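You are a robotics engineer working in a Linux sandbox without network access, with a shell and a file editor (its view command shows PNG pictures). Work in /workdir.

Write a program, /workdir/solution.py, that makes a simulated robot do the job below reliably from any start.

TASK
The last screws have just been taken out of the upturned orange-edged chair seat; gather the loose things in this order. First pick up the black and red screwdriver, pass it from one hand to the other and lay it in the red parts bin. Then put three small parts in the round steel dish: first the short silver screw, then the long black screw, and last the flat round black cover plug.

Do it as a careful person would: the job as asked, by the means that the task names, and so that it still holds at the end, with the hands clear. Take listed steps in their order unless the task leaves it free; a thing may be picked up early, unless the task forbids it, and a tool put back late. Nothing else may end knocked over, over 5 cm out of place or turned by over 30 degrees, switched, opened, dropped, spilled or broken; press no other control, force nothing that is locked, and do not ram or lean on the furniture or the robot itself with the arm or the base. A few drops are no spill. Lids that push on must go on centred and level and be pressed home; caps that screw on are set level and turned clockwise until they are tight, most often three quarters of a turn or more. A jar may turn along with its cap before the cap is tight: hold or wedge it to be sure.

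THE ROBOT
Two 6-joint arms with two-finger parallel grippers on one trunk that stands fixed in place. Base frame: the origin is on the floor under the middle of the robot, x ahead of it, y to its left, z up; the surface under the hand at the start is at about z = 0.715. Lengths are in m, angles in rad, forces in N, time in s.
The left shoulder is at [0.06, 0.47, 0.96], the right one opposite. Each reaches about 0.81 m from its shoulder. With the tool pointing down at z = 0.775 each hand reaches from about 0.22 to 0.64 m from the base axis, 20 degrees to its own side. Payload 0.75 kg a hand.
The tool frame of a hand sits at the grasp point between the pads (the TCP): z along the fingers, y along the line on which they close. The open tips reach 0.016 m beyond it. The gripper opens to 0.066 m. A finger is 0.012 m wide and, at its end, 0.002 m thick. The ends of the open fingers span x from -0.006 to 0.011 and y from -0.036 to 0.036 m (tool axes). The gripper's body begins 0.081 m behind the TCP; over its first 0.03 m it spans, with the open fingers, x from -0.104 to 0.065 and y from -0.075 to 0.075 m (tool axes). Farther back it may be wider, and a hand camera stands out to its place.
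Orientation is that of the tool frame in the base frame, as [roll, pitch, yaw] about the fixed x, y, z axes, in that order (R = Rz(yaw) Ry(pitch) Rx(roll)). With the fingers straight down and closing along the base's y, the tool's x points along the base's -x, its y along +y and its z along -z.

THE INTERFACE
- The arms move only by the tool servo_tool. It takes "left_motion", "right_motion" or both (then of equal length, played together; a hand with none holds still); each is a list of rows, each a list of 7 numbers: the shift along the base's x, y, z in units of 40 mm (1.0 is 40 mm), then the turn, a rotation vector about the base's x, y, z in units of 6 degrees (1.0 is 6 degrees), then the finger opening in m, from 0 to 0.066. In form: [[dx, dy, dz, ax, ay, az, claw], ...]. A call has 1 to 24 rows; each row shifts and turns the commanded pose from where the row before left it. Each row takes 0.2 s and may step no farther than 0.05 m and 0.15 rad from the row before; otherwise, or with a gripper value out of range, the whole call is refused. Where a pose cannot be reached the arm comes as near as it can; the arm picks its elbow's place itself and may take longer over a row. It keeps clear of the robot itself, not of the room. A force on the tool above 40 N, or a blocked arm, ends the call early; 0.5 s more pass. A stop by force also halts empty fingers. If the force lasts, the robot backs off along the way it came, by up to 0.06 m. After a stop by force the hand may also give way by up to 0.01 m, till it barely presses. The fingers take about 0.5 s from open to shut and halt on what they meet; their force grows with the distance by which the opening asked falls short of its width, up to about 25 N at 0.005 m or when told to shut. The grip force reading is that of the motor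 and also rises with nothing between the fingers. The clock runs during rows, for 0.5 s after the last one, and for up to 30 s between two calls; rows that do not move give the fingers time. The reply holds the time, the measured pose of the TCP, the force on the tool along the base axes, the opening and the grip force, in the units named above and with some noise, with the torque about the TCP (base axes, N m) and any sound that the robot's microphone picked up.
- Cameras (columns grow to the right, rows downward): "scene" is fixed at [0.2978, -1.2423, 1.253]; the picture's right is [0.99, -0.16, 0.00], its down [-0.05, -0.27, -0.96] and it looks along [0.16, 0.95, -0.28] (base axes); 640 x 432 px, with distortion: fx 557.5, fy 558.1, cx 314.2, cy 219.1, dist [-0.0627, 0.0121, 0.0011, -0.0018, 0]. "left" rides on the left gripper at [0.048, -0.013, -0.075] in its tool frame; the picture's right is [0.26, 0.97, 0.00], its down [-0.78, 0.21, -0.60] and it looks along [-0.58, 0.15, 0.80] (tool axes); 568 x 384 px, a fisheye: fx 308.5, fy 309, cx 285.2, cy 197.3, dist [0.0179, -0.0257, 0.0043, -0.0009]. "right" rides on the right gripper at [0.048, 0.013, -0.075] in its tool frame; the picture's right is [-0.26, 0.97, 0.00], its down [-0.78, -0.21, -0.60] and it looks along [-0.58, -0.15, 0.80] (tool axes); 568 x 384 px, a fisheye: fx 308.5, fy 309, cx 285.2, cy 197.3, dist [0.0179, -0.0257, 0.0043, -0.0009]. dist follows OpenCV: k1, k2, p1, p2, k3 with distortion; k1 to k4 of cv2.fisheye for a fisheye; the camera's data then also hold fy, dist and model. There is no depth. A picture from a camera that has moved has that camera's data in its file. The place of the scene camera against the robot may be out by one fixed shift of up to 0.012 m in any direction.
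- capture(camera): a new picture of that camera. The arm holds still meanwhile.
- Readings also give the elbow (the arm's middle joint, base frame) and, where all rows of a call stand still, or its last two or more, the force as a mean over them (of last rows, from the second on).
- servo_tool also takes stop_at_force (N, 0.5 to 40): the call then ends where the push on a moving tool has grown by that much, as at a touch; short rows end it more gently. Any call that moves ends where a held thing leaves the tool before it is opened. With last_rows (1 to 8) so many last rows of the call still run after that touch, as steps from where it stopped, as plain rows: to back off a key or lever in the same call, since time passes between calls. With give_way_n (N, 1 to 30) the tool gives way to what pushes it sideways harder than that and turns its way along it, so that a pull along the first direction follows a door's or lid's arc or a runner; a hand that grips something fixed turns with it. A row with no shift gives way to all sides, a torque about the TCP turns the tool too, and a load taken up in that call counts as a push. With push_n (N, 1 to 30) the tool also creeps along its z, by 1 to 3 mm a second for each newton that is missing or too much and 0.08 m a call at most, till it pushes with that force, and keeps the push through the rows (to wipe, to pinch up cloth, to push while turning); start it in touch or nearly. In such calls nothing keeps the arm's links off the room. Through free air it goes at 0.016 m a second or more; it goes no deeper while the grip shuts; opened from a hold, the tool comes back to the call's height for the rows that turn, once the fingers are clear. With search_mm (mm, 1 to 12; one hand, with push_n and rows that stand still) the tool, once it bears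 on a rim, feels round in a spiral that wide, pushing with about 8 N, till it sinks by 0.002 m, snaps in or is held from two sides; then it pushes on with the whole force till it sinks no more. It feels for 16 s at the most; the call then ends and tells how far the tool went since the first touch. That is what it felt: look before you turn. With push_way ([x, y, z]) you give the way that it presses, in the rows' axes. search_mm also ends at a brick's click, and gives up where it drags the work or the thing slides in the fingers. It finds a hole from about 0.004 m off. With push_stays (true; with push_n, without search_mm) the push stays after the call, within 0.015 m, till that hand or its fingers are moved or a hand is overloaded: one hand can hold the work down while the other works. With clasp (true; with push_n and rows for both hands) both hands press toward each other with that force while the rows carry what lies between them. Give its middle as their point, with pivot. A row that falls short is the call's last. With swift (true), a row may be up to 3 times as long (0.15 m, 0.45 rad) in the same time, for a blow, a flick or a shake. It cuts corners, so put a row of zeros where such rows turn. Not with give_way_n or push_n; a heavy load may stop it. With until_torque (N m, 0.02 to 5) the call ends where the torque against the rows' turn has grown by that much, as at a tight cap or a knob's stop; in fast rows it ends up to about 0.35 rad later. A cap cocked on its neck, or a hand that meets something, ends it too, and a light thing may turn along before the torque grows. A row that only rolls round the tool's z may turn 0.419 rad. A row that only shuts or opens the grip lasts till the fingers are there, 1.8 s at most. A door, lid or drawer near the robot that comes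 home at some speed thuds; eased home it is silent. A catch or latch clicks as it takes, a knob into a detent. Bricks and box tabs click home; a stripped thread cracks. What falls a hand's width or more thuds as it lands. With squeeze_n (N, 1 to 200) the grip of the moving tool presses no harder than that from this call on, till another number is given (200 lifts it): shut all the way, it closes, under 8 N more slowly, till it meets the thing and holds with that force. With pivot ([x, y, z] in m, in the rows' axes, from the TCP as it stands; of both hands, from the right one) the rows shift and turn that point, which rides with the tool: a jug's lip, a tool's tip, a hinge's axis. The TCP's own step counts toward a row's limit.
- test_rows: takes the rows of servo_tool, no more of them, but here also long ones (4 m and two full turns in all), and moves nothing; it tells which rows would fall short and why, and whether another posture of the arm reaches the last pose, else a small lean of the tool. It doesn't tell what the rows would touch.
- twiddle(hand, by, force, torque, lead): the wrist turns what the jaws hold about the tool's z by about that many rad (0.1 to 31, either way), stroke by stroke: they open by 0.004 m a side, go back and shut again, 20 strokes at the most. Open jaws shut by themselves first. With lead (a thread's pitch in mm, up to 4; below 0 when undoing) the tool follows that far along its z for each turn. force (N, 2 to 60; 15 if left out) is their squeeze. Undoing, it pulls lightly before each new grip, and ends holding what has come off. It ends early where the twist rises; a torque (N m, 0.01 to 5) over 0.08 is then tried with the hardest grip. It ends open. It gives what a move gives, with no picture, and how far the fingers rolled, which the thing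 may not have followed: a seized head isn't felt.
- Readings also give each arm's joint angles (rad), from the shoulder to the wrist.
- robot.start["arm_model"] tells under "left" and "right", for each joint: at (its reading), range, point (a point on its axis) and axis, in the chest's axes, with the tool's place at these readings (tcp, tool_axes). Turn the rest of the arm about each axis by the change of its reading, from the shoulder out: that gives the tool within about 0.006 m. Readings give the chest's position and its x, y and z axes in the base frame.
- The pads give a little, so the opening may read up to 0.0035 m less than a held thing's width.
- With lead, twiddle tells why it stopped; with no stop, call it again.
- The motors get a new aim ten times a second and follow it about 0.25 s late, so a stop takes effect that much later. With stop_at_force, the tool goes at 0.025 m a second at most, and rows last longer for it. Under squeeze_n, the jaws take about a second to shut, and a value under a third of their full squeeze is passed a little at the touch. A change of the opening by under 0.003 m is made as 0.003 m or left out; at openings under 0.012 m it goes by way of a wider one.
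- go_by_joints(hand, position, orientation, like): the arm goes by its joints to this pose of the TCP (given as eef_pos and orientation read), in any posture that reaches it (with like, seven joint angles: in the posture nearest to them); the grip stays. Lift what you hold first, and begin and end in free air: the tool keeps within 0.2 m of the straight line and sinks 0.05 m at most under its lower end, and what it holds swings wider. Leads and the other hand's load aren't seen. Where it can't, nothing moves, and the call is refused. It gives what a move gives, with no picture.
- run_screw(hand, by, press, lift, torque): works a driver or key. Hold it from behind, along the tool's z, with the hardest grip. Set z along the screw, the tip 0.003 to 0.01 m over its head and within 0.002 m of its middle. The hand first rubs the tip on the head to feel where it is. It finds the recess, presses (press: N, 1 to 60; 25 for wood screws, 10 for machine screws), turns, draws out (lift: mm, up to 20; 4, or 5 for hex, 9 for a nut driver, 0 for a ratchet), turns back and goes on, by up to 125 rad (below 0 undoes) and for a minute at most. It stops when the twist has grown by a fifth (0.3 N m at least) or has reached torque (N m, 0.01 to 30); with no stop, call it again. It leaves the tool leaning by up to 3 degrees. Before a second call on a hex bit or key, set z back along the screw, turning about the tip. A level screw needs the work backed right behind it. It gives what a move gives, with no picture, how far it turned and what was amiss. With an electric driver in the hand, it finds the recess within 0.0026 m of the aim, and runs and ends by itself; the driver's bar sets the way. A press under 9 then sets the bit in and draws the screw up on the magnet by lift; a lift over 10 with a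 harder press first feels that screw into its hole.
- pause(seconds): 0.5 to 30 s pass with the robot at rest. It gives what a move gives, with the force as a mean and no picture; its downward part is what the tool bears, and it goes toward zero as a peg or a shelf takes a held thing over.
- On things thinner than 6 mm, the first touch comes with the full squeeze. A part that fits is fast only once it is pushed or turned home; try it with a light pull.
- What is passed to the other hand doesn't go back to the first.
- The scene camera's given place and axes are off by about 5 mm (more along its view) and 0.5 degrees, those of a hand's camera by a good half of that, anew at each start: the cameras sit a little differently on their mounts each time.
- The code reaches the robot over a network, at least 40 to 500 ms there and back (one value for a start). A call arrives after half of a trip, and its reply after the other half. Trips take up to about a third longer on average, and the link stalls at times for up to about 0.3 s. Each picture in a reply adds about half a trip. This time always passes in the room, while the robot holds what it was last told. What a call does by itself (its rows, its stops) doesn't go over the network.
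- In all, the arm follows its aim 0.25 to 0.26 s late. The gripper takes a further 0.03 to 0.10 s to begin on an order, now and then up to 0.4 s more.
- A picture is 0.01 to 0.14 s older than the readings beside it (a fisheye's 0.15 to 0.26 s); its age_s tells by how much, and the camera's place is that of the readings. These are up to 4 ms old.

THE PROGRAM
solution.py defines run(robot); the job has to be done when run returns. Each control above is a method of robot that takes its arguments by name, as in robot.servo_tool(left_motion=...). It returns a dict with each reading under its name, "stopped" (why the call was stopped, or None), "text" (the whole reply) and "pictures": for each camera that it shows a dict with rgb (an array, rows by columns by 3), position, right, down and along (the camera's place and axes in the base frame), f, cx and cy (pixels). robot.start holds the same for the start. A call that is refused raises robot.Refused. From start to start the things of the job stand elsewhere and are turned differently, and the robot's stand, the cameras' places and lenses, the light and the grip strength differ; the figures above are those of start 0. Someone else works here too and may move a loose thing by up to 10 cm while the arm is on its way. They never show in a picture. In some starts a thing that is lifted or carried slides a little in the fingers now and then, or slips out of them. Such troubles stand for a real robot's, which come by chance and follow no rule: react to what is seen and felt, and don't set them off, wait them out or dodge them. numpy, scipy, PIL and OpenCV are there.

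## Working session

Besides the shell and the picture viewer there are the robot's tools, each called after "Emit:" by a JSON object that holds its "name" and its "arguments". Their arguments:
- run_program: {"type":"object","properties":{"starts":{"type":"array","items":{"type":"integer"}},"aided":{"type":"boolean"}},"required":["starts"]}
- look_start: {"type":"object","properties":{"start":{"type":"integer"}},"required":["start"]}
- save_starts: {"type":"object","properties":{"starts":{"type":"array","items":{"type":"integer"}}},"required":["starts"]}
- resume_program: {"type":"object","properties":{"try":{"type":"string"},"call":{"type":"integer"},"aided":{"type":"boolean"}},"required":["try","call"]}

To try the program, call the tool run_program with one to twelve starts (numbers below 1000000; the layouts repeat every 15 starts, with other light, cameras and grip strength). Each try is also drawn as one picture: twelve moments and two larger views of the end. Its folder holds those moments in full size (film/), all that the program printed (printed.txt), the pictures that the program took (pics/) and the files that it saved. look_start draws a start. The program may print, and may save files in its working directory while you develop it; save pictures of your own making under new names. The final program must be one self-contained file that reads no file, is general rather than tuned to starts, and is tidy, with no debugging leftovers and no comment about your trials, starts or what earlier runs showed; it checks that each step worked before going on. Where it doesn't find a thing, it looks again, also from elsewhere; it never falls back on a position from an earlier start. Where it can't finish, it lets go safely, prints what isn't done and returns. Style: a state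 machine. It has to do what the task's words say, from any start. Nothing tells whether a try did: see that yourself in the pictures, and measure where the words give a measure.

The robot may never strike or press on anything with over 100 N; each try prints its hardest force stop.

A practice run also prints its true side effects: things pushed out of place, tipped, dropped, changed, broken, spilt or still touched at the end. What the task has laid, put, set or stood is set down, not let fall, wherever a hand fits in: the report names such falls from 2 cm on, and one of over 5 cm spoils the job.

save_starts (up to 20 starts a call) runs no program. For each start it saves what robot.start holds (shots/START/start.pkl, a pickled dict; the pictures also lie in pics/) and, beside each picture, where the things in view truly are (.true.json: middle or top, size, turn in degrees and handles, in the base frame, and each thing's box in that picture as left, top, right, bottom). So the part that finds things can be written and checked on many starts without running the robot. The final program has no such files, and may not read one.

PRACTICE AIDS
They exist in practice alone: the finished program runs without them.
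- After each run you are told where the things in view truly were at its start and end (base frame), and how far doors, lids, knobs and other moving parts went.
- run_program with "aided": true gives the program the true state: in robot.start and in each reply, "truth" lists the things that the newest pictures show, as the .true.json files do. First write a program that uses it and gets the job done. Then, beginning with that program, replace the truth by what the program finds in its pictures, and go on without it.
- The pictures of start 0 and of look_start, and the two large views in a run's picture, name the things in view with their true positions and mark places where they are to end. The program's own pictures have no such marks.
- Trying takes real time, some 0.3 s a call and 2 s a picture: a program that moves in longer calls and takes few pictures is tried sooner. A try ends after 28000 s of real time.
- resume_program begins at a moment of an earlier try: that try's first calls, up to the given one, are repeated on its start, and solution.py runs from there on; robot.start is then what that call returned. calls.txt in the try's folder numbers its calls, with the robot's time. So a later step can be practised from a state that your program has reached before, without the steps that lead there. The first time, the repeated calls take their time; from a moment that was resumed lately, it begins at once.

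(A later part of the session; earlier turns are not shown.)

```bash
cd /workdir/dev && cat parts/50_plan.py
```

```text
# ---------------------------------------------------------------- planning

def finger_spheres():
    sections = np.array(View.FINGER_SECTIONS)[::-1]
    for z in (0.0145, 0.008, 0.0, -0.01, -0.022, -0.036, -0.05, -0.064, -0.078):
        x0, x1, y0, y1 = (np.interp(z, sections[:, 0], column) for column in sections.T[1:])
        radius = min((y1 - y0) / 2, 0.008)
        for x, y in itertools.product((x0 + radius, x1 - radius), (y0 + radius, y1 - radius)):
            yield x, y, z, radius + 0.05 * (0.0145 - z)


FINGER_SPHERES = np.array(list(finger_spheres()))
BODY_SPHERES = np.array([(0.007, -0.033, -0.098, 0.033), (0.007, 0.033, -0.098, 0.033), (0.054, 0, -0.084, 0.026),
                         (0.035, 0, -0.11, 0.03), (-0.085, 0, -0.118, 0.04), (-0.045, 0, -0.12, 0.032),
                         (0, 0, -0.135, 0.046), (0, 0, -0.17, 0.046)])


def hand_spheres(pose, gap):
    """Balls (x, y, z, radius) that cover the hand."""
    fingers = [finger_points(FINGER_SPHERES[:, :3], side, gap) for side in (-1, 1)]
    return np.column_stack([pose.out(np.vstack(fingers + [BODY_SPHERES[:, :3]])),
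                            np.concatenate([FINGER_SPHERES[:, 3]] * 2 + [BODY_SPHERES[:, 3]])])


def arm_spheres(arm, pose, gap):
    forearm = np.linspace(*arm.elbow_and_wrist(arm.joints_for(pose)), 6)
    return np.vstack([hand_spheres(pose, gap), np.column_stack([forearm, np.full(6, 0.048)])])


def apart(first, second):
    return (cdist(first[:, :3], second[:, :3]) - first[:, 3:] - second[:, 3]).min()


def short(value, wanted):
    """Cost of falling short of a wanted length: 1 for each millimetre."""
    return 1000 * max(wanted - value, 0.0)


def strain(arm, pose):
    """Cost of a pose near or beyond the end of the arm's reach."""
    return 0.1 * short(arm.room(pose), 0.0) + 0.001 * short(arm.room(pose), 0.25)


def cheapest(cost, *ranges, rounds=25):
    """The best values within any of these sets of bounds, and whether they meet all demands."""
    result = min((differential_evolution(lambda values: cost(*values), bounds, maxiter=rounds, popsize=14, tol=0.005,
                                         recombination=0.9, polish=False, seed=0) for bounds in ranges),
                 key=lambda result: result.fun)
    LOG('cheapest',cost.__qualname__,round(result.fun,2),result.x.round(3),result.nfev)  #DBG
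    return result.x, result.fun < 3


def grip_on(station, tilt):
    """The screwdriver in the frame of a hand that has it at this distance from the butt."""
    axis = rot_y(tilt)[:, 0]
    return Driver(np.array([0.002, 0.0, 0.002]) - station * axis, axis, 0.0)


def hand_for(held, station, place, heading, rise, roll):
    """The pose of a hand that brings a point of the held screwdriver to a place."""
    down = unit(UP - held.axis * held.axis[2])
    own = np.column_stack([held.axis, [0.0, np.sign(held.axis[0]), 0.0], down])
    return Pose.holding(held.at(station), place, rot_z(heading) @ rot_y(-rise) @ rot_x(np.pi + roll) @ own.T)


def backed(pose, distance):
    return pose.shifted(-distance * pose.R[:, 2])


class Scene:
    """What stands where, and the hand poses that suit it."""

    STAND = np.array([0.175, 0.84])
    PART_GAP, SHAFT_GAP = 0.038, 0.04

    def __init__(self):
        self.seat = self.bin = self.dish = None

    def clearance(self, spheres):
        points = spheres[:, :3]
        distances = [points[:, 2] - TABLE_Z, length(np.maximum(points[:, ::2] - self.STAND, 0))]
        if self.seat:
            distances.append(np.maximum(self.seat.beyond(points) - 0.008, points[:, 2] - SEAT_Z))
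        distances += [thing.distance(points) - 0.004 for thing in (self.bin, self.dish) if thing]
        return (np.min(distances, axis=0) - spheres[:, 3]).min()

    def unfit(self, arm, pose, gap, margin=0.0):
        return strain(arm, pose) + short(self.clearance(hand_spheres(pose, gap)), margin)

    def route(self, arm, other, goal, gap):
        """Joint readings that lead to a pose, with the shoulder raised wherever something is in the way."""
        others = arm_spheres(other, other.pose, other.gap)

        def free(joints):
            pose = arm.true_pose(joints)
            spheres = np.vstack([arm_spheres(arm, pose, gap), arm.load_at(pose)])
            return min(self.clearance(spheres), apart(spheres, others))

        path = np.array([arm.joints] + arm.swing_path(arm.joints, arm.joints_for(goal)))
        steps, shoulder = np.arange(len(path)), np.eye(6)[1]
        margins = np.minimum(np.minimum(free(path[0]) + 0.015 * steps, free(path[-1]) + 0.015 * steps[::-1]), 0.04)
        lifts = np.array([next((lift for lift in np.arange(0, 0.7, 0.02) if free(q - lift * shoulder) >= margin), np.inf)
                          for q, margin in zip(path, margins)])
        if np.isinf(lifts).any():
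            raise Trouble(f"the {arm.side} arm has no free way")
        lifts = (lifts - 0.04 * np.maximum(np.abs(steps[:, None] - steps) - 1, 0)).max(1)
        raised = path - np.outer(lifts, shoulder)
        return [q for ends in zip([path[0], *raised], [*raised, path[-1]]) for q in arm.swing_path(*ends, 1.3)]

    def lookout(self, arm, target, distance, slant=0.0, heading=None):
        """A pose from which the camera has the target in plain view, from above or slanted to one side."""
        outward = arm.bearing_to(target)
        sight = rot_y(-0.3)[:, 2]

        def pose(swing, lean, roll):
            return Pose.holding(arm.mount.p + distance * sight, target,
                                rot_z(outward) @ rot_x(roll) @ rot_y(-lean) @ downward(swing, -0.3))

        def cost(swing, lean, roll):
            hand = pose(swing, lean, roll)
            wanted = 0.0 if heading is None else wrap(2 * (heading - outward)) / 2
            return (lean ** 2 + (roll - slant) ** 2 + 0.2 * (swing - wanted) ** 2 + strain(arm, hand)
                    + short(self.clearance(np.vstack([hand_spheres(hand, OPEN), arm.load_at(hand)])), 0.04))

        values, fine = cheapest(cost, [(-1.3, 1.3), (-0.4, 1.2), (-0.5, 0.5)], rounds=15)
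        return pose(*values) if fine else None

    def pinch(self, arm, place, ground, tips, heading=None, slack=0.25, gap=PART_GAP):
        """A pose with `place` between the pads and the fingertips `tips` above the ground, or None."""
        outward = arm.bearing_to(place)

        def pose(swing, lean):
            depth = (place[2] - ground - tips - 0.005 * abs(np.sin(lean))) / np.cos(lean)
            return Pose.holding(FINGERTIP - depth * UP, place, downward(outward + swing, lean))

        def cost(swing, lean):
            hand = pose(swing, lean)
            askew = 0.0 if heading is None else abs(wrap(2 * (outward + swing - heading)) / 2)
            return (lean ** 2 + 0.05 * swing ** 2 + 3 * askew ** 2 + 0.03 * short(slack, askew)
                    + self.unfit(arm, hand, gap) + 0.002 * self.unfit(arm, backed(hand, 0.02), gap + 0.02)
                    + self.unfit(arm, backed(hand, 0.07), gap, 0.005))

        values, fine = cheapest(cost, [(-2.6, 2.6), (-0.7, 0.72)])
        return pose(*values) if fine else None

    def dish_pose(self, arm, held, lean, taken):
        """A pose that holds the point `held` of the hand just over a free spot of the dish's floor."""
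        def pose(radius, angle, swing, more):
            spot = self.dish.place + radius * rot_z(angle)[:, 0] + (0.002 + 0.006 * abs(more)) * UP
            return Pose.holding(held, spot, downward(arm.bearing_to(spot) + swing, lean + more))

        def cost(radius, angle, swing, more):
            hand = pose(radius, angle, swing, more)
            footprint = hand.out(held + np.outer([-0.01, 0.0, 0.01], [0, 1, 0]))
            room = cdist(footprint[:, :2], taken[:, :2]).min(initial=0.1)
            return (0.05 * short(room, 0.018) + 100 * radius ** 2 + 0.05 * swing ** 2 + more ** 2
                    + self.unfit(arm, hand, 0.034) + self.unfit(arm, hand.shifted(0.05 * UP), 0.034))

        values, fine = cheapest(cost, [(0, 0.027), (-np.pi, np.pi), (-1.5, 1.5), (-0.6, 0.6)])
        return pose(*values) if fine else None

    def relay_pose(self, giver, taker, held, lean, axis, views):
        """A pose in which the giver sets a part down on bare table within the taker's reach."""
        sheets = [view.sheet((0.4, 0.0), 0.3, 0.003, TABLE_Z) for view in views]
        seen = np.array([sheet.seen & self.seat.surface(view, sheet, 0.0) for view, sheet in zip(views, sheets)])
        wood = (seen & [colours(sheet.rgb).wood for sheet in sheets]).sum(0) > 0.6 * seen.sum(0)
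        room = cv2.distanceTransform(wood.astype(np.uint8), cv2.DIST_L2, 5) * sheets[0].pitch

        def pose(x, y, swing, more):
            spot = np.array([x, y, TABLE_Z + 0.001 + 0.006 * abs(more)])
            return Pose.holding(held, spot, downward(giver.bearing_to(spot) + swing, lean + more))

        def cost(x, y, swing, more):
            hand, spot = pose(x, y, swing, more), np.array([[x, y, TABLE_Z]])
            free = min(sample(room, sheets[0].pixel(spot))[0], self.dish.distance(spot)[0] - 0.015)
            return (0.03 * short(free, 0.065) + 0.05 * swing ** 2 + more ** 2 + self.unfit(giver, hand, 0.034)
                    + strain(taker, Pose.holding(FINGERTIP, spot[0], downward(taker.bearing_to(spot[0]), 0.0))))

        values, fine = cheapest(cost, [(0.24, 0.55), (-0.2, 0.1), (-1.0, 1.0), (-0.5, 0.7)], rounds=40)
        if not fine:
            raise Trouble("there is no bare spot that both hands reach")
        return pose(*values)

    # The butt's place in the bin, the turn off the line to the far corner, the shaft's rise, the hand's roll.
    LAYINGS = [[x, y, (-0.4, 0.4), (0.0, 1.0), (-1.3, 1.3)]
               for x in ((-0.046, -0.001), (0.001, 0.046)) for y in ((-0.086, -0.06), (0.06, 0.086))]

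    def laying(self, held, x, y, swerve, rise, roll):
        """The pose that rests the butt on the bin's floor, and the shift that leads out of the bin."""
        butt = self.bin.frame.out(np.array([x, y, Bin.FLOOR_Z - TABLE_Z + Driver.RADII[0]]))
        heading = bearing(self.bin.frame.out(at_height(-np.sign([x, y]) * Bin.HALF, 0)) - butt) + swerve
        return (hand_for(held, Driver.STATIONS[0], butt, heading, rise, roll),
                self.bin.frame.R @ [-0.4 * x, -0.3 * y, 0.13])

    def laying_cost(self, arm, held, *values):
        hand, out = self.laying(held, *values)
        driver, (rise, roll) = held.carried(hand), values[3:]
        tip = driver.at(Driver.STATIONS[0]) + (Driver.LENGTH - Driver.STATIONS[0]) * unit(driver.axis * [1, 1, 0])
        return (1.5 * rise + 0.1 * roll ** 2 + 0.012 * short(self.bin.within(tip), 0.006)
                + short(self.bin.distance(driver.at(Driver.STATIONS[4:])).min(), 0.014)
                + self.unfit(arm, hand, 0.02, 0.004) + self.unfit(arm, hand.shifted(0.3 * out), 0.02, 0.004)
                + strain(arm, hand.shifted(out)))

    def plan_laying(self, arm, held):
        values, fine = cheapest(lambda *values: self.laying_cost(arm, held, *values), *self.LAYINGS, rounds=35)
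        if not fine:
            raise Trouble("the hand cannot get the screwdriver down into the bin")
        return self.laying(held, *values)

    def shaft_grip(self, arm):
        """The hold on the shaft that gets the screwdriver flattest into the bin."""
        def cost(station, tilt, *values):
            return 3 * (station - 0.15) + 0.2 * tilt ** 2 + self.laying_cost(arm, grip_on(station, tilt), *values)

        return cheapest(cost, *([(0.17, 0.2), (-0.2, 0.65)] + bounds for bounds in self.LAYINGS), rounds=40)[0][:2]

    def meeting(self, giver, held, taker, station, tilt):
        """Poses of both hands for the handover, low over the seat."""
        def poses(x, y, z, heading, rise, roll, spread):
            place = np.array([x, y, z])
            return (hand_for(held, station, place, heading, rise, roll - spread / 2),
                    hand_for(grip_on(station, tilt), station, place, heading, rise, roll + spread / 2))

        def cost(*values):
            give, take = poses(*values)
            driver, (z, _, rise, _, spread) = held.carried(give), values[2:]
            between = apart(hand_spheres(give, OPEN), hand_spheres(take, self.SHAFT_GAP))
            return (2 * (z - SEAT_Z) + rise ** 2 + 0.5 * (abs(spread) - 1.3) ** 2 + 0.1 * take.R[2, 1] ** 2
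                    + 0.004 * short(-self.seat.beyond(driver.at(np.array([0.03, 0.16]))).max(), 0.07)
                    + 0.02 * taker.joints_for(take)[5] ** 2 + short(self.clearance(driver.spheres()), 0.04)
                    + self.unfit(giver, give, OPEN, 0.03) + self.unfit(taker, take, self.SHAFT_GAP, 0.03)
                    + strain(taker, backed(take, -0.02))
                    + short(between, 0.014) + 0.02 * short(between, 0.03))

        values, fine = cheapest(cost, [(0.3, 0.62), (-0.15, 0.2), (SEAT_Z + 0.05, SEAT_Z + 0.2), (0, 2 * np.pi),
                                       (-0.5, 0.5), (-0.6, 0.6), (-2.0, 2.0)], rounds=60)
        if not fine:
            raise Trouble("the hands cannot meet")
        return poses(*values)
```

```bash
cd /workdir/dev && cat parts/60_job.py
```

```text
# ---------------------------------------------------------------- the job

# Hand, place of the tool, swing off the line from the shoulder and lean, both in degrees.
SURVEY = [("right", (0.36, -0.42, 1.02), 0, -10), ("left", (0.38, 0.33, 1.02), 15, -12),
          ("left", (0.52, 0.25, 0.98), 35, -5), ("left", (0.50, 0.10, 0.96), 10, 8),
          ("left", (0.36, 0.08, 0.96), 55, 0), ("left", (0.36, 0.22, 0.94), -25, 10),
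          ("right", (0.52, -0.33, 1.00), -15, -10), ("right", (0.50, -0.14, 0.98), 15, 3),
          ("right", (0.42, 0.02, 0.96), -20, 20), ("right", (0.30, 0.00, 0.94), -35, 0),
          ("right", (0.30, -0.18, 0.96), 15, -15)]
SEARCH_SPOTS = [np.array(spot) for spot in itertools.product((0.28, 0.42, 0.56, 0.7), (-0.36, -0.18, 0.0, 0.18, 0.36))]
MOST_SETBACKS = 7


class Job:
    """The state machine: each state is a method that does one step, checks it and returns the next state."""

    def __init__(self, robot):
        self.robot, self.scene = robot, Scene()
        self.left, self.right = self.arms = [Arm(robot, "left"), Arm(robot, "right")]
        self.calibration = None
        self.todo = [Driver, SHORT_SCREW, LONG_SCREW, PLUG]
        self.setbacks = Counter()
        self.passed = False
        self.arm = self.left
        self.found = self.held = self.lead = self.resume = None

    def run(self):
        state = self.survey
        while state:
            LOG('STATE', state.__name__)  #DBG
            try:
                state = state()
            except (Trouble, self.robot.Refused) as trouble:
                print(f"{state.__name__}: {trouble}")
                self.setbacks[len(self.todo)] += 1
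                if state == self.finish:
                    break
                state = self.recover if self.setbacks[len(self.todo)] <= MOST_SETBACKS else self.finish
        print("Not put away: " + ", ".join(thing.name for thing in self.todo) if self.todo else "All put away.")

    # ------------------------------------------------------------ moving and looking

    def other(self, arm):
        return self.right if arm is self.left else self.left

    def travel(self, arm, pose, opening=None):
        gap = arm.gap if opening is None else opening
        arm.follow(self.scene.route(arm, self.other(arm), pose, max(gap, arm.gap)), opening)
        arm.learn_bias()

    def park(self, arm):
        place = np.array([0.34, arm.shoulder[1], 1.0])
        if length(arm.pose.p - place) > 0.08:
            self.travel(arm, Pose(place, downward(0.0, 0.0)))

    def go(self, arm, pose, opening=None):
        self.park(self.other(arm))
        self.travel(arm, pose, opening)

    def look(self, arm):
        view = View(arm, self.robot.capture(camera=arm.side)["pictures"][arm.side])
        if self.calibration:
            self.calibration.add(view, self.scene.seat)
            self.note_dish([view])
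        return view

    def note_dish(self, views):
        dishes = [dish for view in views for dish in Dish.sightings(view, self.scene.seat)]
        self.scene.dish = max((dish for dish in dishes if dish.score > 0.5), key=merit, default=self.scene.dish)

    def look_at(self, target, distance, arm=None, **how):
        if arm is None:
            reach = [length((target - arm.shoulder)[:2]) for arm in self.arms]
            arm = self.right if reach[1] < max(reach[0], 0.68) else self.left
        pose = self.scene.lookout(arm, target, distance, **how)
        if pose:
            self.go(arm, pose, None if len(arm.load) else OPEN)
        return self.look(arm)

    def leads(self, thing):
        """Where to look for a thing: where it was last, and then ever farther round there."""
        seat = self.scene.seat
        if self.lead is None:
            sightings = [found for view in self.calibration.views for found in thing.sightings(view, seat)]
            self.lead = max(sightings, key=merit).place if sightings else self.scene.dish.place
        spots = [self.lead] + sorted(SEARCH_SPOTS, key=lambda spot: length(spot - self.lead[:2]))
        return [at_height(spot, seat.ground(spot)) for spot in spots]

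    def shut(self, arm, narrowest, widest):
        arm.set_fingers(0.0, 0.006)
        LOG('gap', arm.side, arm.gap)  #DBG
        if not narrowest <= arm.gap <= widest:
            width = arm.gap
            arm.set_fingers(min(width + 0.03, OPEN))
            raise Trouble(f"the {arm.side} fingers shut to {1000 * width:.0f} mm, which is no proper hold")

    @staticmethod
    def let_go(arm, by):
        arm.load = NO_LOAD
        arm.set_fingers(min(arm.gap + by, OPEN), 0.005)

    # ------------------------------------------------------------ states

    def survey(self):
        views = []
        for side, place, swing, lean in SURVEY:
            arm, place = getattr(self, side), np.array(place) + 0.01 * self.setbacks[len(self.todo)] * UP
            self.go(arm, Pose(place, downward(arm.bearing_to(place) + np.radians(swing), np.radians(lean))), OPEN)
            views.append(self.look(arm))
        for arm in self.arms:
            fit_mount(arm, [view for view in views if view.arm is arm])
        for view in views:
            view.refresh()
        calibration = Calibration(self.arms, views, Seat(views))
        self.scene.seat, self.calibration = Seat(views), calibration
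        self.note_dish(views)
        return self.find_containers

    def find_containers(self):
        scene = self.scene
        for spot in SEARCH_SPOTS:
            scene.bin = scene.bin or Bin.find(self.calibration.views[-len(SURVEY):], scene.seat)
            if scene.bin and scene.dish:
                return self.find_driver
            self.look_at(at_height(spot, TABLE_Z), 0.38)
        raise Trouble("the bin or the dish is not in sight")

    def find_driver(self):
        for target in self.leads(Driver):
            sightings = Driver.sightings(self.look_at(target, 0.32), self.scene.seat)
            if sightings:
                self.found = max(sightings, key=merit)
                self.lead = self.found.place
                return self.pick_driver
        raise Trouble("the screwdriver is not in sight")

    def driver_pinch(self, arm):
        driver = self.found
        for station in (0.062, 0.075, 0.105):
            place = driver.at(station)
            pose = self.scene.pinch(arm, place, self.scene.seat.ground(place), 0.003, bearing(driver.axis), 0.03, 0.06)
            if pose:
                return pose
        raise Trouble("the screwdriver is out of reach")

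    def pick_driver(self):
        arm = self.arm = self.right if self.passed else self.left
        self.go(arm, backed(self.driver_pinch(arm), 0.07), 0.06)
        view = self.look(arm)
        LOG('still there',self.found.likeness(view, Driver.evidence(view)))  #DBG
        if self.found.likeness(view, Driver.evidence(view)).max() < 0.35:
            raise Trouble("the screwdriver is no longer where it was")
        pose = self.driver_pinch(arm)
        arm.approach(pose)
        self.shut(arm, 0.015, 0.036)
        self.held = self.found.between_fingers(arm.pose)
        arm.load, self.resume = self.held.spheres(), self.lay_driver if self.passed else self.hand_over
        arm.line(backed(pose, 0.03).shifted(0.04 * UP))
        return self.resume

    def hand_over(self):
        scene, giver, taker = self.scene, self.left, self.right
        station, tilt = scene.shaft_grip(taker)
        give, take = scene.meeting(giver, self.held, taker, station, tilt)
        self.go(giver, give)
        giver.settle(give, 0.005)
        self.travel(taker, backed(take, 0.1), OPEN)
        driver = self.held.carried(giver.pose).seen_again(self.look(taker), giver.pose.R[:, 1])
        if not driver:
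            raise Trouble("the right camera does not see the screwdriver in the left hand")
        wanted = grip_on(station, tilt)
        take = Pose.holding(wanted.at(station), driver.at(station), turn(np.cross(take.R @ wanted.axis, driver.axis)) @ take.R)
        taker.approach(take, scene.SHAFT_GAP)
        SNAP(self,'pre-take')  #DBG
        self.shut(taker, 0.0006, 0.012)
        self.held = driver.between_fingers(taker.pose)
        self.arm, self.passed, self.resume, taker.load = taker, True, self.lay_driver, self.held.spheres()
        self.let_go(giver, 0.04)
        giver.line(backed(giver.pose, 0.1))
        driver = self.held.carried(taker.pose).seen_again(self.look(giver), taker.pose.R[:, 1])
        SNAP(self,'taken')  #DBG
        if driver:
            self.held = driver.between_fingers(taker.pose)
            taker.load = self.held.spheres()
        return self.lay_driver

    def lay_driver(self):
        scene, arm = self.scene, self.arm
        pose, out = scene.plan_laying(arm, self.held)
        self.go(arm, pose.shifted(out))
        SNAP(self,'over bin')  #DBG
        arm.line(pose.shifted(out))
        arm.line(pose.shifted(0.25 * out))
        arm.line(pose, step=0.006, free=False)
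        SNAP(self,'in bin')  #DBG
        self.let_go(arm, 0.016)
        arm.line(pose.shifted(out))
        return self.check_driver

    def check_driver(self):
        view = self.look_at(self.scene.bin.place, 0.36, self.right)
        SNAP(self,'laid')  #DBG
        return self.next_thing()

    def next_thing(self):
        self.todo.pop(0)
        self.lead = None
        return self.find_part if self.todo else self.finish

    def sight_part(self, view, near=None):
        """The sightings of the part in hand outside the dish, best first."""
        sightings = [found for found in self.todo[0].sightings(view, self.scene.seat)
                     if length((found.place - self.scene.dish.place)[:2]) > Dish.RIM]
        if near:
            sightings = [found.joined(near) for found in sightings]
        LOG('sight',[(f.place.round(4),f.axis.round(2),round(f.score,2)) for f in sightings if f.score>0.5])  #DBG
        return sorted((found for found in sightings if found.score > 0.8), key=merit, reverse=True)

    def find_part(self):
        for target in self.leads(self.todo[0]):
            for first in self.sight_part(self.look_at(target, 0.27, slant=-0.15))[:2]:
                for self.found in self.sight_part(self.look_at(first.place, 0.21, slant=0.2), first)[:1]:
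                    self.lead = self.found.place
                    return self.pick_part
        raise Trouble(f"the {self.todo[0].name} is not in sight")

    def part_pinch(self, arm, place, axis, ground):
        return self.scene.pinch(arm, place, ground, max(place[2] - ground - 0.009, 0.002),
                                None if abs(axis[2]) > 0.9 else bearing(axis))

    def pick_part(self):
        part, found = self.todo[0], self.found
        for arm in (self.right, self.left):
            pose = self.part_pinch(arm, found.place, found.axis, found.ground)
            if pose:
                break
        else:
            raise Trouble(f"the {part.name} is out of reach")
        self.arm = arm
        self.go(arm, backed(pose, 0.07), Scene.PART_GAP)
        posture = found.scores.argmax()
        shifts = [seen.places[posture] - found.place for seen in part.sightings(self.look(arm), self.scene.seat)]
        shift = min(shifts, key=length, default=np.zeros(3))
        LOG('shift',shift*1000,len(shifts))  #DBG
        pose = pose.shifted(shift * (length(shift) < 0.006))
        arm.approach(pose)
        SNAP(self,'pre-pinch')  #DBG
        self.shut(arm, 1.2 * part.shank, max(2 * part.head, part.long) + 0.002)
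        foot = arm.pose.into(at_height(found.place + shift, found.ground)) * [1, 0, 1]
        self.held = foot, np.arcsin(-pose.R[2, 0]), found.axis @ pose.R
        arm.load, self.resume = np.array([[*foot - 0.008 * UP, 0.012]]), self.lay_part if arm is self.right else self.bring_nearer
        arm.line(backed(pose, 0.03).shifted(0.025 * UP))
        SNAP(self,'lifted')  #DBG
        return self.resume

    def set_down(self, pose):
        arm = self.arm
        arm.line(pose.shifted(0.02 * UP))
        arm.line(pose.shifted(0.008 * UP), step=0.004)
        arm.line(pose, step=0.003, free=False)
        LOG('set_down err',(arm.pose.p-pose.p)*1000)  #DBG
        self.lead = arm.pose.out(self.held[0])
        SNAP(self,'pre-release')  #DBG
        self.let_go(arm, 0.014)
        arm.line(backed(pose, 0.02).shifted(0.04 * UP))

    def bring_nearer(self):
        """The left hand cannot reach the dish, so it sets the part down where the right one can."""
        pose = self.scene.relay_pose(self.left, self.right, *self.held, self.calibration.views)
        self.go(self.left, pose.shifted(0.05 * UP))
        self.set_down(pose)
        return self.find_part

    def lay_part(self):
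        scene, arm = self.scene, self.arm
        pose = scene.dish_pose(arm, *self.held[:2], np.zeros((0, 3)))
        self.go(arm, pose.shifted(0.06 * UP))
        self.look(arm)
        pose = scene.dish_pose(arm, *self.held[:2], np.zeros((0, 3)))
        self.go(arm, pose.shifted(0.05 * UP))
        self.set_down(pose)
        return self.check_part

    def check_part(self):
        view = self.look_at(self.scene.dish.place, 0.25, self.right)
        return self.next_thing()

    def recover(self):
        """Gets the hands into free air and takes the job up again where it stands."""
        raise SystemExit  #DBG

    def finish(self):
        for arm in (self.arm, self.other(self.arm)):
            self.park(arm)


def merit(sighting):
    return sighting.score


def run(robot):
    Job(robot).run()
```

```bash
cd /workdir/dev && cat parts/40_things.py
```

```text
# ---------------------------------------------------------------- the dish and the bin

def polish(score, start, steps):
    """The parameters near `start` with the highest score."""
    simplex = start + np.vstack([np.zeros(len(steps)), np.diag(steps)])
    return minimize(lambda values: -score(values), start, method="Nelder-Mead",
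                    options={"initial_simplex": simplex, "xatol": 3e-4, "fatol": 1.0, "maxfev": 250}).x


class Dish(namedtuple("Dish", "place score")):
    name = "steel dish"
    RIM, FLOOR, TOP, FLOOR_Z = 0.061, 0.045, TABLE_Z + 0.023, TABLE_Z + 0.002

    @classmethod
    def sightings(cls, view, seat):
        """A circle of the rim's size across which grey steel gives way to yellow wood."""
        sheet = view.sheet(view.target(TABLE_Z), 0.36, 0.0015, cls.TOP, coarsest=0.004)
        _, red, yellow = tints(sheet.rgb, 1.3)
        seen = morph(sheet.seen & seat.surface(view, sheet, 0.0) & (red < 0.6), cv2.MORPH_ERODE, 2)
        slopes = np.dstack(np.gradient(yellow))
        slopes *= (seen / np.hypot(length(slopes), 0.015))[..., None]
        offsets = np.dstack(np.mgrid[-45:46, -45:46]) * sheet.pitch
        ring = np.exp(-((length(offsets) - cls.RIM) / sheet.pitch) ** 2)
        scores = sum(cv2.filter2D(slopes[..., k], -1, ring * offsets[..., k] / cls.RIM / ring.sum()) for k in (0, 1))
        _, best, _, spot = cv2.minMaxLoc(scores)
        return [cls(at_height(sheet.place(spot), cls.FLOOR_Z), best)] if best > 0.45 else []

    def distance(self, points):
        """Distance to the sloping wall."""
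        offset = np.c_[length((points - self.place)[:, :2]) - self.FLOOR, points[:, 2] - self.FLOOR_Z]
        wall = np.array([self.RIM - self.FLOOR, self.TOP - self.FLOOR_Z])
        return length(offset - np.clip(offset @ wall / (wall @ wall), 0, 1)[:, None] * wall)


class Bin(namedtuple("Bin", "frame score")):
    name = "parts bin"
    HALF, HEIGHT, FLOOR_Z = np.array([0.075, 0.1175]), 0.125, TABLE_Z + 0.003
    # Opposite corners of the two sides, the back, the low front and the ledge inside the back.
    WALLS = np.array([[(-0.075, -0.1175, 0), (-0.070, 0.1175, 0.125)], [(0.070, -0.1175, 0), (0.075, 0.1175, 0.125)],
                      [(-0.075, 0.113, 0), (0.075, 0.1175, 0.125)], [(-0.075, -0.1175, 0), (0.075, -0.110, 0.068)],
                      [(-0.075, 0.102, 0.105), (0.075, 0.1175, 0.125)]])
    CORNERS = np.array([list(itertools.product(*wall.T)) for wall in WALLS[:4]]
                       + [list(itertools.product((-0.075, 0.075), (-0.1175, 0.1175), (0, 0.003)))])

    @property
    def place(self):
        return self.frame.p

    @classmethod
    def find(cls, views, seat):
        """Fits the bin's outline to the red in all these views at once."""
        maps, spots = [], []
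        for view in views:
            kinds, clear = colours(view.rgb), view.clear() > 0
            rows, columns = np.nonzero(morph(kinds.red & clear, cv2.MORPH_OPEN, 6)[::4, ::4])
            places = view.slide_to(view.camera.p + view.rays(4.0 * np.c_[columns, rows]), TABLE_Z + 0.06)
            places = places[(seat.beyond(places) > 0) & (length(places - view.camera.p) < 0.7)]
            if len(places) > 60:
                spots.append(places)
                maps.append((view, ((2.0 * kinds.red - 1) * (clear & ~kinds.orange))[::2, ::2].copy()))
        if not maps:
            return None
        pairs = np.array(list(itertools.combinations(range(8), 2)))
        edges = np.concatenate(np.linspace(cls.CORNERS[:, pairs[:, 0]], cls.CORNERS[:, pairs[:, 1]], 5), axis=1)

        def frame(values):
            return Pose(at_height(values, TABLE_Z), rot_z(values[2]))

        def score(values):
            total = 0.0
            for view, evidence in maps:
                mask = np.zeros(evidence.shape, np.uint8)
                for pixels in view.project(frame(values).out(edges)):
                    cv2.fillConvexPoly(mask, cv2.convexHull((pixels * 8).astype(np.int32)), 1, shift=4)
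                total += evidence[mask > 0].sum()
            return total

        middle = np.median(np.vstack(spots), axis=0)[:2]
        best = max((polish(score, np.r_[middle, yaw], (0.03, 0.03, 0.3)) for yaw in np.arange(4) * np.pi / 4),
                   key=score)
        best = max((polish(score, best + [0, 0, yaw], (0.01, 0.01, 0.1)) for yaw in np.arange(4) * np.pi / 2),
                   key=score)
        share = score(best) / sum((evidence > 0).sum() for _, evidence in maps)
        return cls(frame(best), share) if share > 0.55 else None

    def distance(self, points):
        offset = np.abs(self.frame.into(points)[:, None] - self.WALLS.mean(1)) - np.ptp(self.WALLS, axis=1) / 2
        return length(np.maximum(offset, 0)).min(1)

    def within(self, points):
        """How far points lie inside the walls, seen from above."""
        return (self.HALF - 0.005 - np.abs(self.frame.into(points)[..., :2])).min(-1)


# ---------------------------------------------------------------- the screwdriver

class Driver(namedtuple("Driver", "butt axis score")):
    name = "screwdriver"
    LENGTH, HANDLE, BALANCE, BUTT_HEIGHT, DIP = 0.234, 0.128, 0.08, 0.017, 0.06
    STATIONS = np.array([0.016, 0.036, 0.056, 0.076, 0.096, 0.118, 0.136, 0.15, 0.165, 0.18, 0.195, 0.213, 0.231])
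    RADII = np.array([0.0165, 0.0155, 0.0155, 0.014, 0.012, 0.012, 0.005, *[0.003] * 6])

    def at(self, station):
        return self.butt + np.multiply.outer(station, self.axis)

    @property
    def place(self):
        return self.at(self.LENGTH / 2)

    def carried(self, pose):
        return self._replace(butt=pose.out(self.butt), axis=pose.R @ self.axis)

    def spheres(self):
        return np.c_[self.at(self.STATIONS), self.RADII]

    @classmethod
    def lying(cls, x, y, heading, ground):
        """At rest, with the middle of its red inlays at x, y."""
        axis = (rot_z(heading) @ rot_y(cls.DIP))[:, 0]
        return cls(at_height([x, y] - 0.067 * axis[:2], ground + cls.BUTT_HEIGHT), axis, 0.0)

    @staticmethod
    def evidence(view):
        light, red, yellow = tints(view.rgb, 0.8)
        return np.clip((red - 1.5 * np.maximum(yellow, 0) - 0.1) / 0.3, 0, 1), light - 2 * yellow, view.clear()

    def likeness(self, view, evidence):
        """How well the red inlays and the bright shaft show where this pose puts them, each up to 1."""
        redness, shine, clear = evidence
        across = unit(np.cross(self.axis, view.camera.p - self.butt))
        facing = np.cross(across, self.axis)

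        def probe(image, stations, sideways, lift):
            pixels = view.project(self.at(stations)[:, None] + np.outer(sideways, across) + np.outer(lift, facing))
            return sample(image, pixels), sample(clear, pixels)

        def red_in(stations, sideways, lift=0.0):
            values, seen = probe(redness, stations, sideways, lift)
            return (values * seen).sum() / (seen.sum() + 0.1 * seen.size)

        sine, cosine = np.sin(np.linspace(-1.1, 1.1, 13)), np.cos(np.linspace(-1.1, 1.1, 13))
        inlays = (2.0 * red_in(np.linspace(0.034, 0.100, 24), 0.014 * sine, 0.014 * cosine)
                  - red_in(np.r_[0.018:0.031:5j, 0.104:0.118:5j], 0.012 * sine, 0.012 * cosine)
                  - 2.0 * red_in(np.linspace(0.02, 0.12, 20), [-0.023, -0.018, 0.018, 0.023])
                  + 0.2 * red_in(np.linspace(0.1255, 0.1285, 3), 0.008 * sine, 0.008 * cosine))
        values, seen = probe(shine, np.linspace(0.131, 0.219, 30), [-0.008, -0.001, 0.001, 0.008], 0.0)
        ridge = np.tanh((values[:, 1:3].mean(1) - values[:, [0, 3]].max(1)) / 0.5)
        seen = seen.all(1)
        return np.array([inlays, np.maximum(ridge, -0.1) @ seen / (seen.sum() + 5)])

    def seen_again(self, view, normal):
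        """The pose near this one, in the plane with this normal, that the view shows; or None."""
        evidence, sideways = self.evidence(view), np.cross(normal, self.axis)

        def moved(along, aside, angle):
            axis = unit(self.axis + angle * sideways)
            return Driver(self.at(0.1 + along) + aside * sideways - 0.1 * axis, axis, 0.0)

        def score(values):
            return moved(*values).likeness(view, evidence).sum() - length(values * np.array([1, 1, 0.1]))

        guesses = sorted(itertools.product(np.linspace(-0.024, 0.024, 5), np.linspace(-0.032, 0.032, 17),
                                           np.linspace(-0.4, 0.4, 17)), key=score)
        best = max((polish(score, np.array(guess), (0.004, 0.002, 0.02)) for guess in guesses[-3:]), key=score)
        LOG('seen_again',best*1000,moved(*best).likeness(view, evidence))  #DBG
        return moved(*best) if (moved(*best).likeness(view, evidence) > [0.1, 0.35]).all() else None

    def between_fingers(self, pose):
        """This pose in the frame of a hand whose fingers have drawn it to their middle."""
        held = self.carried(pose.inverse())
        return Driver(held.butt * [1, 0, 1], unit(held.axis * [1, 0, 1]), 0.0)

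    @classmethod
    def sightings(cls, view, seat):
        found, evidence = [], cls.evidence(view)
        for ground in (SEAT_Z, TABLE_Z):
            sheet = view.sheet(view.target(ground), 0.33, 0.0015, ground + 0.025)
            _, red, yellow = tints(sheet.rgb, 0.6)
            inlays = (red - 1.5 * np.maximum(yellow, 0) > 0.25) & sheet.seen & seat.surface(view, sheet, 0.005)
            _, _, stats, middles = cv2.connectedComponentsWithStats(morph(inlays, cv2.MORPH_CLOSE, 5).astype(np.uint8))
            areas = stats[:, cv2.CC_STAT_AREA] * sheet.pitch ** 2

            def score(values):
                return cls.lying(*values, ground).likeness(view, evidence).sum()

            for x, y, _ in sheet.place(middles[(areas > 250e-6) & (areas < 4000e-6)]):
                guesses = sorted(([x, y, heading] for heading in np.radians(np.arange(0, 360, 1.5))), key=score)
                best = max((polish(score, np.array(guess), (0.004, 0.004, 0.02)) for guess in guesses[-2:]), key=score)
                driver = cls.lying(*best, ground)
                likeness = driver.likeness(view, evidence)
                if likeness.min() > 0.35 and likeness.mean() > 0.6 and seat.ground(driver.at(cls.BALANCE)) == ground:
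                    found.append(driver._replace(score=likeness.mean()))
        return found


# ---------------------------------------------------------------- the small parts

class Sighting(namedtuple("Sighting", "places axes scores ground")):
    """A small part as seen: its place, its axis and a score for each way that it might rest."""

    @property
    def score(self):
        return self.scores.max()

    @property
    def place(self):
        return self.places[self.scores.argmax()]

    @property
    def axis(self):
        return self.axes[self.scores.argmax()]

    def joined(self, other):
        """Two views agree on the place only for the right way of resting."""
        discord = (length(self.places - other.places) / 0.008) ** 2
        return self._replace(places=(self.places + other.places) / 2, scores=(self.scores + other.scores) / 2 - discord)


class Part(namedtuple("Part", "name finish head thick shank long")):
    """A round head (radius, thickness) with a shank (radius) that ends `long` from the head's top.

    Its place is the middle of the head, and its axis points from there along the shank.
    """

    # Least and most by which a finish differs from the ground in brightness, redness and yellowness.
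    TINTS = {("silver", SEAT_Z): [(0.3, -0.07, -0.07), (1.5, 0.07, 0.1)],
             ("bronzed", SEAT_Z): [(-1.2, 0.05, 0.03), (-0.05, 0.22, 0.17)],
             ("silver", TABLE_Z): [(-0.35, -0.15, -0.35), (0.8, 0.03, -0.08)],
             ("bronzed", TABLE_Z): [(-1.8, -0.03, -0.3), (-0.4, 0.15, 0.0)],
             ("black", TABLE_Z): [(-1.4, -0.15, -0.4), (-0.15, 0.0, -0.1)]}
    HALF, REACH = 42, 20

    def postures(self):
        """The ways it can rest: the height of its place, and its axis."""
        yield self.thick / 2, UP
        yield self.long - self.thick / 2, -UP
        if self.long > 2 * self.head:
            dip = np.arctan2(self.head - self.shank, self.long - self.thick)
            for heading in np.radians(np.arange(0, 360, 10)):
                yield self.head * np.cos(dip), (rot_z(heading) @ rot_y(dip))[:, 0]

    def silhouette(self, view, sheet, place, axis):
        across = unit(np.cross(axis, [0.6, 0.0, 0.8] if abs(axis[2]) > 0.9 else UP))
        angles = np.linspace(0, 2 * np.pi, 20, endpoint=False)
        ring = np.outer(np.cos(angles), across) + np.outer(np.sin(angles), np.cross(axis, across))
        mask = np.zeros((2 * self.HALF + 1,) * 2, np.uint8)
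        for radius, end in ((self.head, self.thick / 2), (self.shank, self.long - self.thick / 2)):
            points = np.vstack([place + radius * ring + along * axis for along in (-self.thick / 4, end)])
            pixels = sheet.pixel(view.slide_to(points, sheet.z)) - sheet.pixel(view.slide_to(place, sheet.z))
            cv2.fillConvexPoly(mask, cv2.convexHull(((pixels + self.HALF) * 16).astype(np.int32)), 1, shift=4)
        return cv2.GaussianBlur(mask.astype(np.float32), (0, 0), 0.7)

    def evidence(self, difference, ground):
        """How much each pixel looks like this part rather than like the ground, from 0 to 1."""
        light, red, yellow = difference
        if ground == SEAT_Z and self.finish == "silver":
            likeness = (light - 0.1) / 0.25
        elif ground == SEAT_Z:
            likeness = np.maximum((red + yellow - 0.04) / 0.1, (-light - 0.25) / 0.35)
        elif self.finish == "bronzed":
            likeness = (-light - 0.25) / 0.3
        else:
            likeness = (-yellow - 0.05) / 0.1
        return np.clip(likeness, 0, 1).astype(np.float32)

    def sightings(self, view, seat):
        found = []
        for ground in (z for z in (SEAT_Z, TABLE_Z) if (self.finish, z) in self.TINTS):
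            sheet = view.sheet(view.target(ground), 0.26, 0.0007, ground + 0.006, coarsest=0.002)
            small = cv2.medianBlur(cv2.resize(sheet.rgb, None, fx=0.25, fy=0.25, interpolation=cv2.INTER_AREA), 21)
            difference = np.subtract(tints(sheet.rgb, 0.7), tints(cv2.resize(small, sheet.seen.shape)))
            blobs = morph(morph(self.evidence(difference, ground) > 0.5, cv2.MORPH_CLOSE, 2),
                          cv2.MORPH_OPEN, 0.6 * self.shank / sheet.pitch)
            usable = morph(sheet.seen, cv2.MORPH_ERODE, 14) & seat.surface(view, sheet, 0.004)
            _, _, stats, middles = cv2.connectedComponentsWithStats(blobs.astype(np.uint8))
            sizes = stats[:, cv2.CC_STAT_AREA] * sheet.pitch ** 2 / (np.pi * self.head ** 2)
            found += [self.examine(view, sheet, middle, ground) for middle in middles[(sizes > 0.35) & (sizes < 4)]
                      if usable[int(middle[1]), int(middle[0])]]
        return [sighting for sighting in found if sighting and sighting.score > 0.66]

    def examine(self, view, sheet, middle, ground):
        """Tests one blob for the right surroundings, tint and shape."""
        half = self.HALF + self.REACH
        window = cv2.getRectSubPix(sheet.rgb, (2 * half + 1,) * 2, tuple(middle))
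        radius = length(np.dstack(np.mgrid[-half:half + 1, -half:half + 1])) * sheet.pitch
        around, kinds = np.abs(radius - 0.022) < 0.005, colours(window)
        bare = around & (kinds.dark if ground == SEAT_Z else kinds.wood)
        if bare.sum() < 0.45 * around.sum():
            return None
        tint = np.array(tints(window, 0.7))
        difference = tint - np.median(tint[:, bare], axis=1)[:, None, None]
        evidence = self.evidence(difference, ground) * ((radius < 0.024) & (tint[1] < 0.4))
        mean = (difference * evidence).sum((1, 2)) / (evidence.sum() + 1)
        least, most = self.TINTS[self.finish, ground]
        is_ring = evidence[radius < 0.003].mean() < evidence[np.abs(radius - 0.0068) < 0.001].mean() - 0.3
        if is_ring or (mean < least).any() or (mean > most).any():
            return None
        evidence, fits = cv2.morphologyEx(evidence, cv2.MORPH_CLOSE, disc(3)), []
        for height, axis in self.postures():
            mask = self.silhouette(view, sheet, view.slide_to(sheet.place(middle), ground + height), axis)
            _, shared, _, spot = cv2.minMaxLoc(cv2.matchTemplate(evidence, mask, cv2.TM_CCORR))
            fits.append((view.slide_to(sheet.place(middle + spot - self.REACH), ground + height), axis,
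                         2 * shared / ((mask ** 2).sum() + (evidence ** 2).sum())))
        DBG.append((Sighting(*map(np.array, zip(*fits)), ground), window[20:-20,20:-20], evidence[20:-20,20:-20], mean))  #DBG
        return Sighting(*map(np.array, zip(*fits)), ground)


DBG=[]  #DBG
SHORT_SCREW = Part("short silver screw", "silver", head=0.0065, thick=0.004, shank=0.0028, long=0.016)
LONG_SCREW = Part("long black screw", "bronzed", head=0.007, thick=0.004, shank=0.003, long=0.024)
PLUG = Part("cover plug", "black", head=0.011, thick=0.0025, shank=0.008, long=0.009)
```

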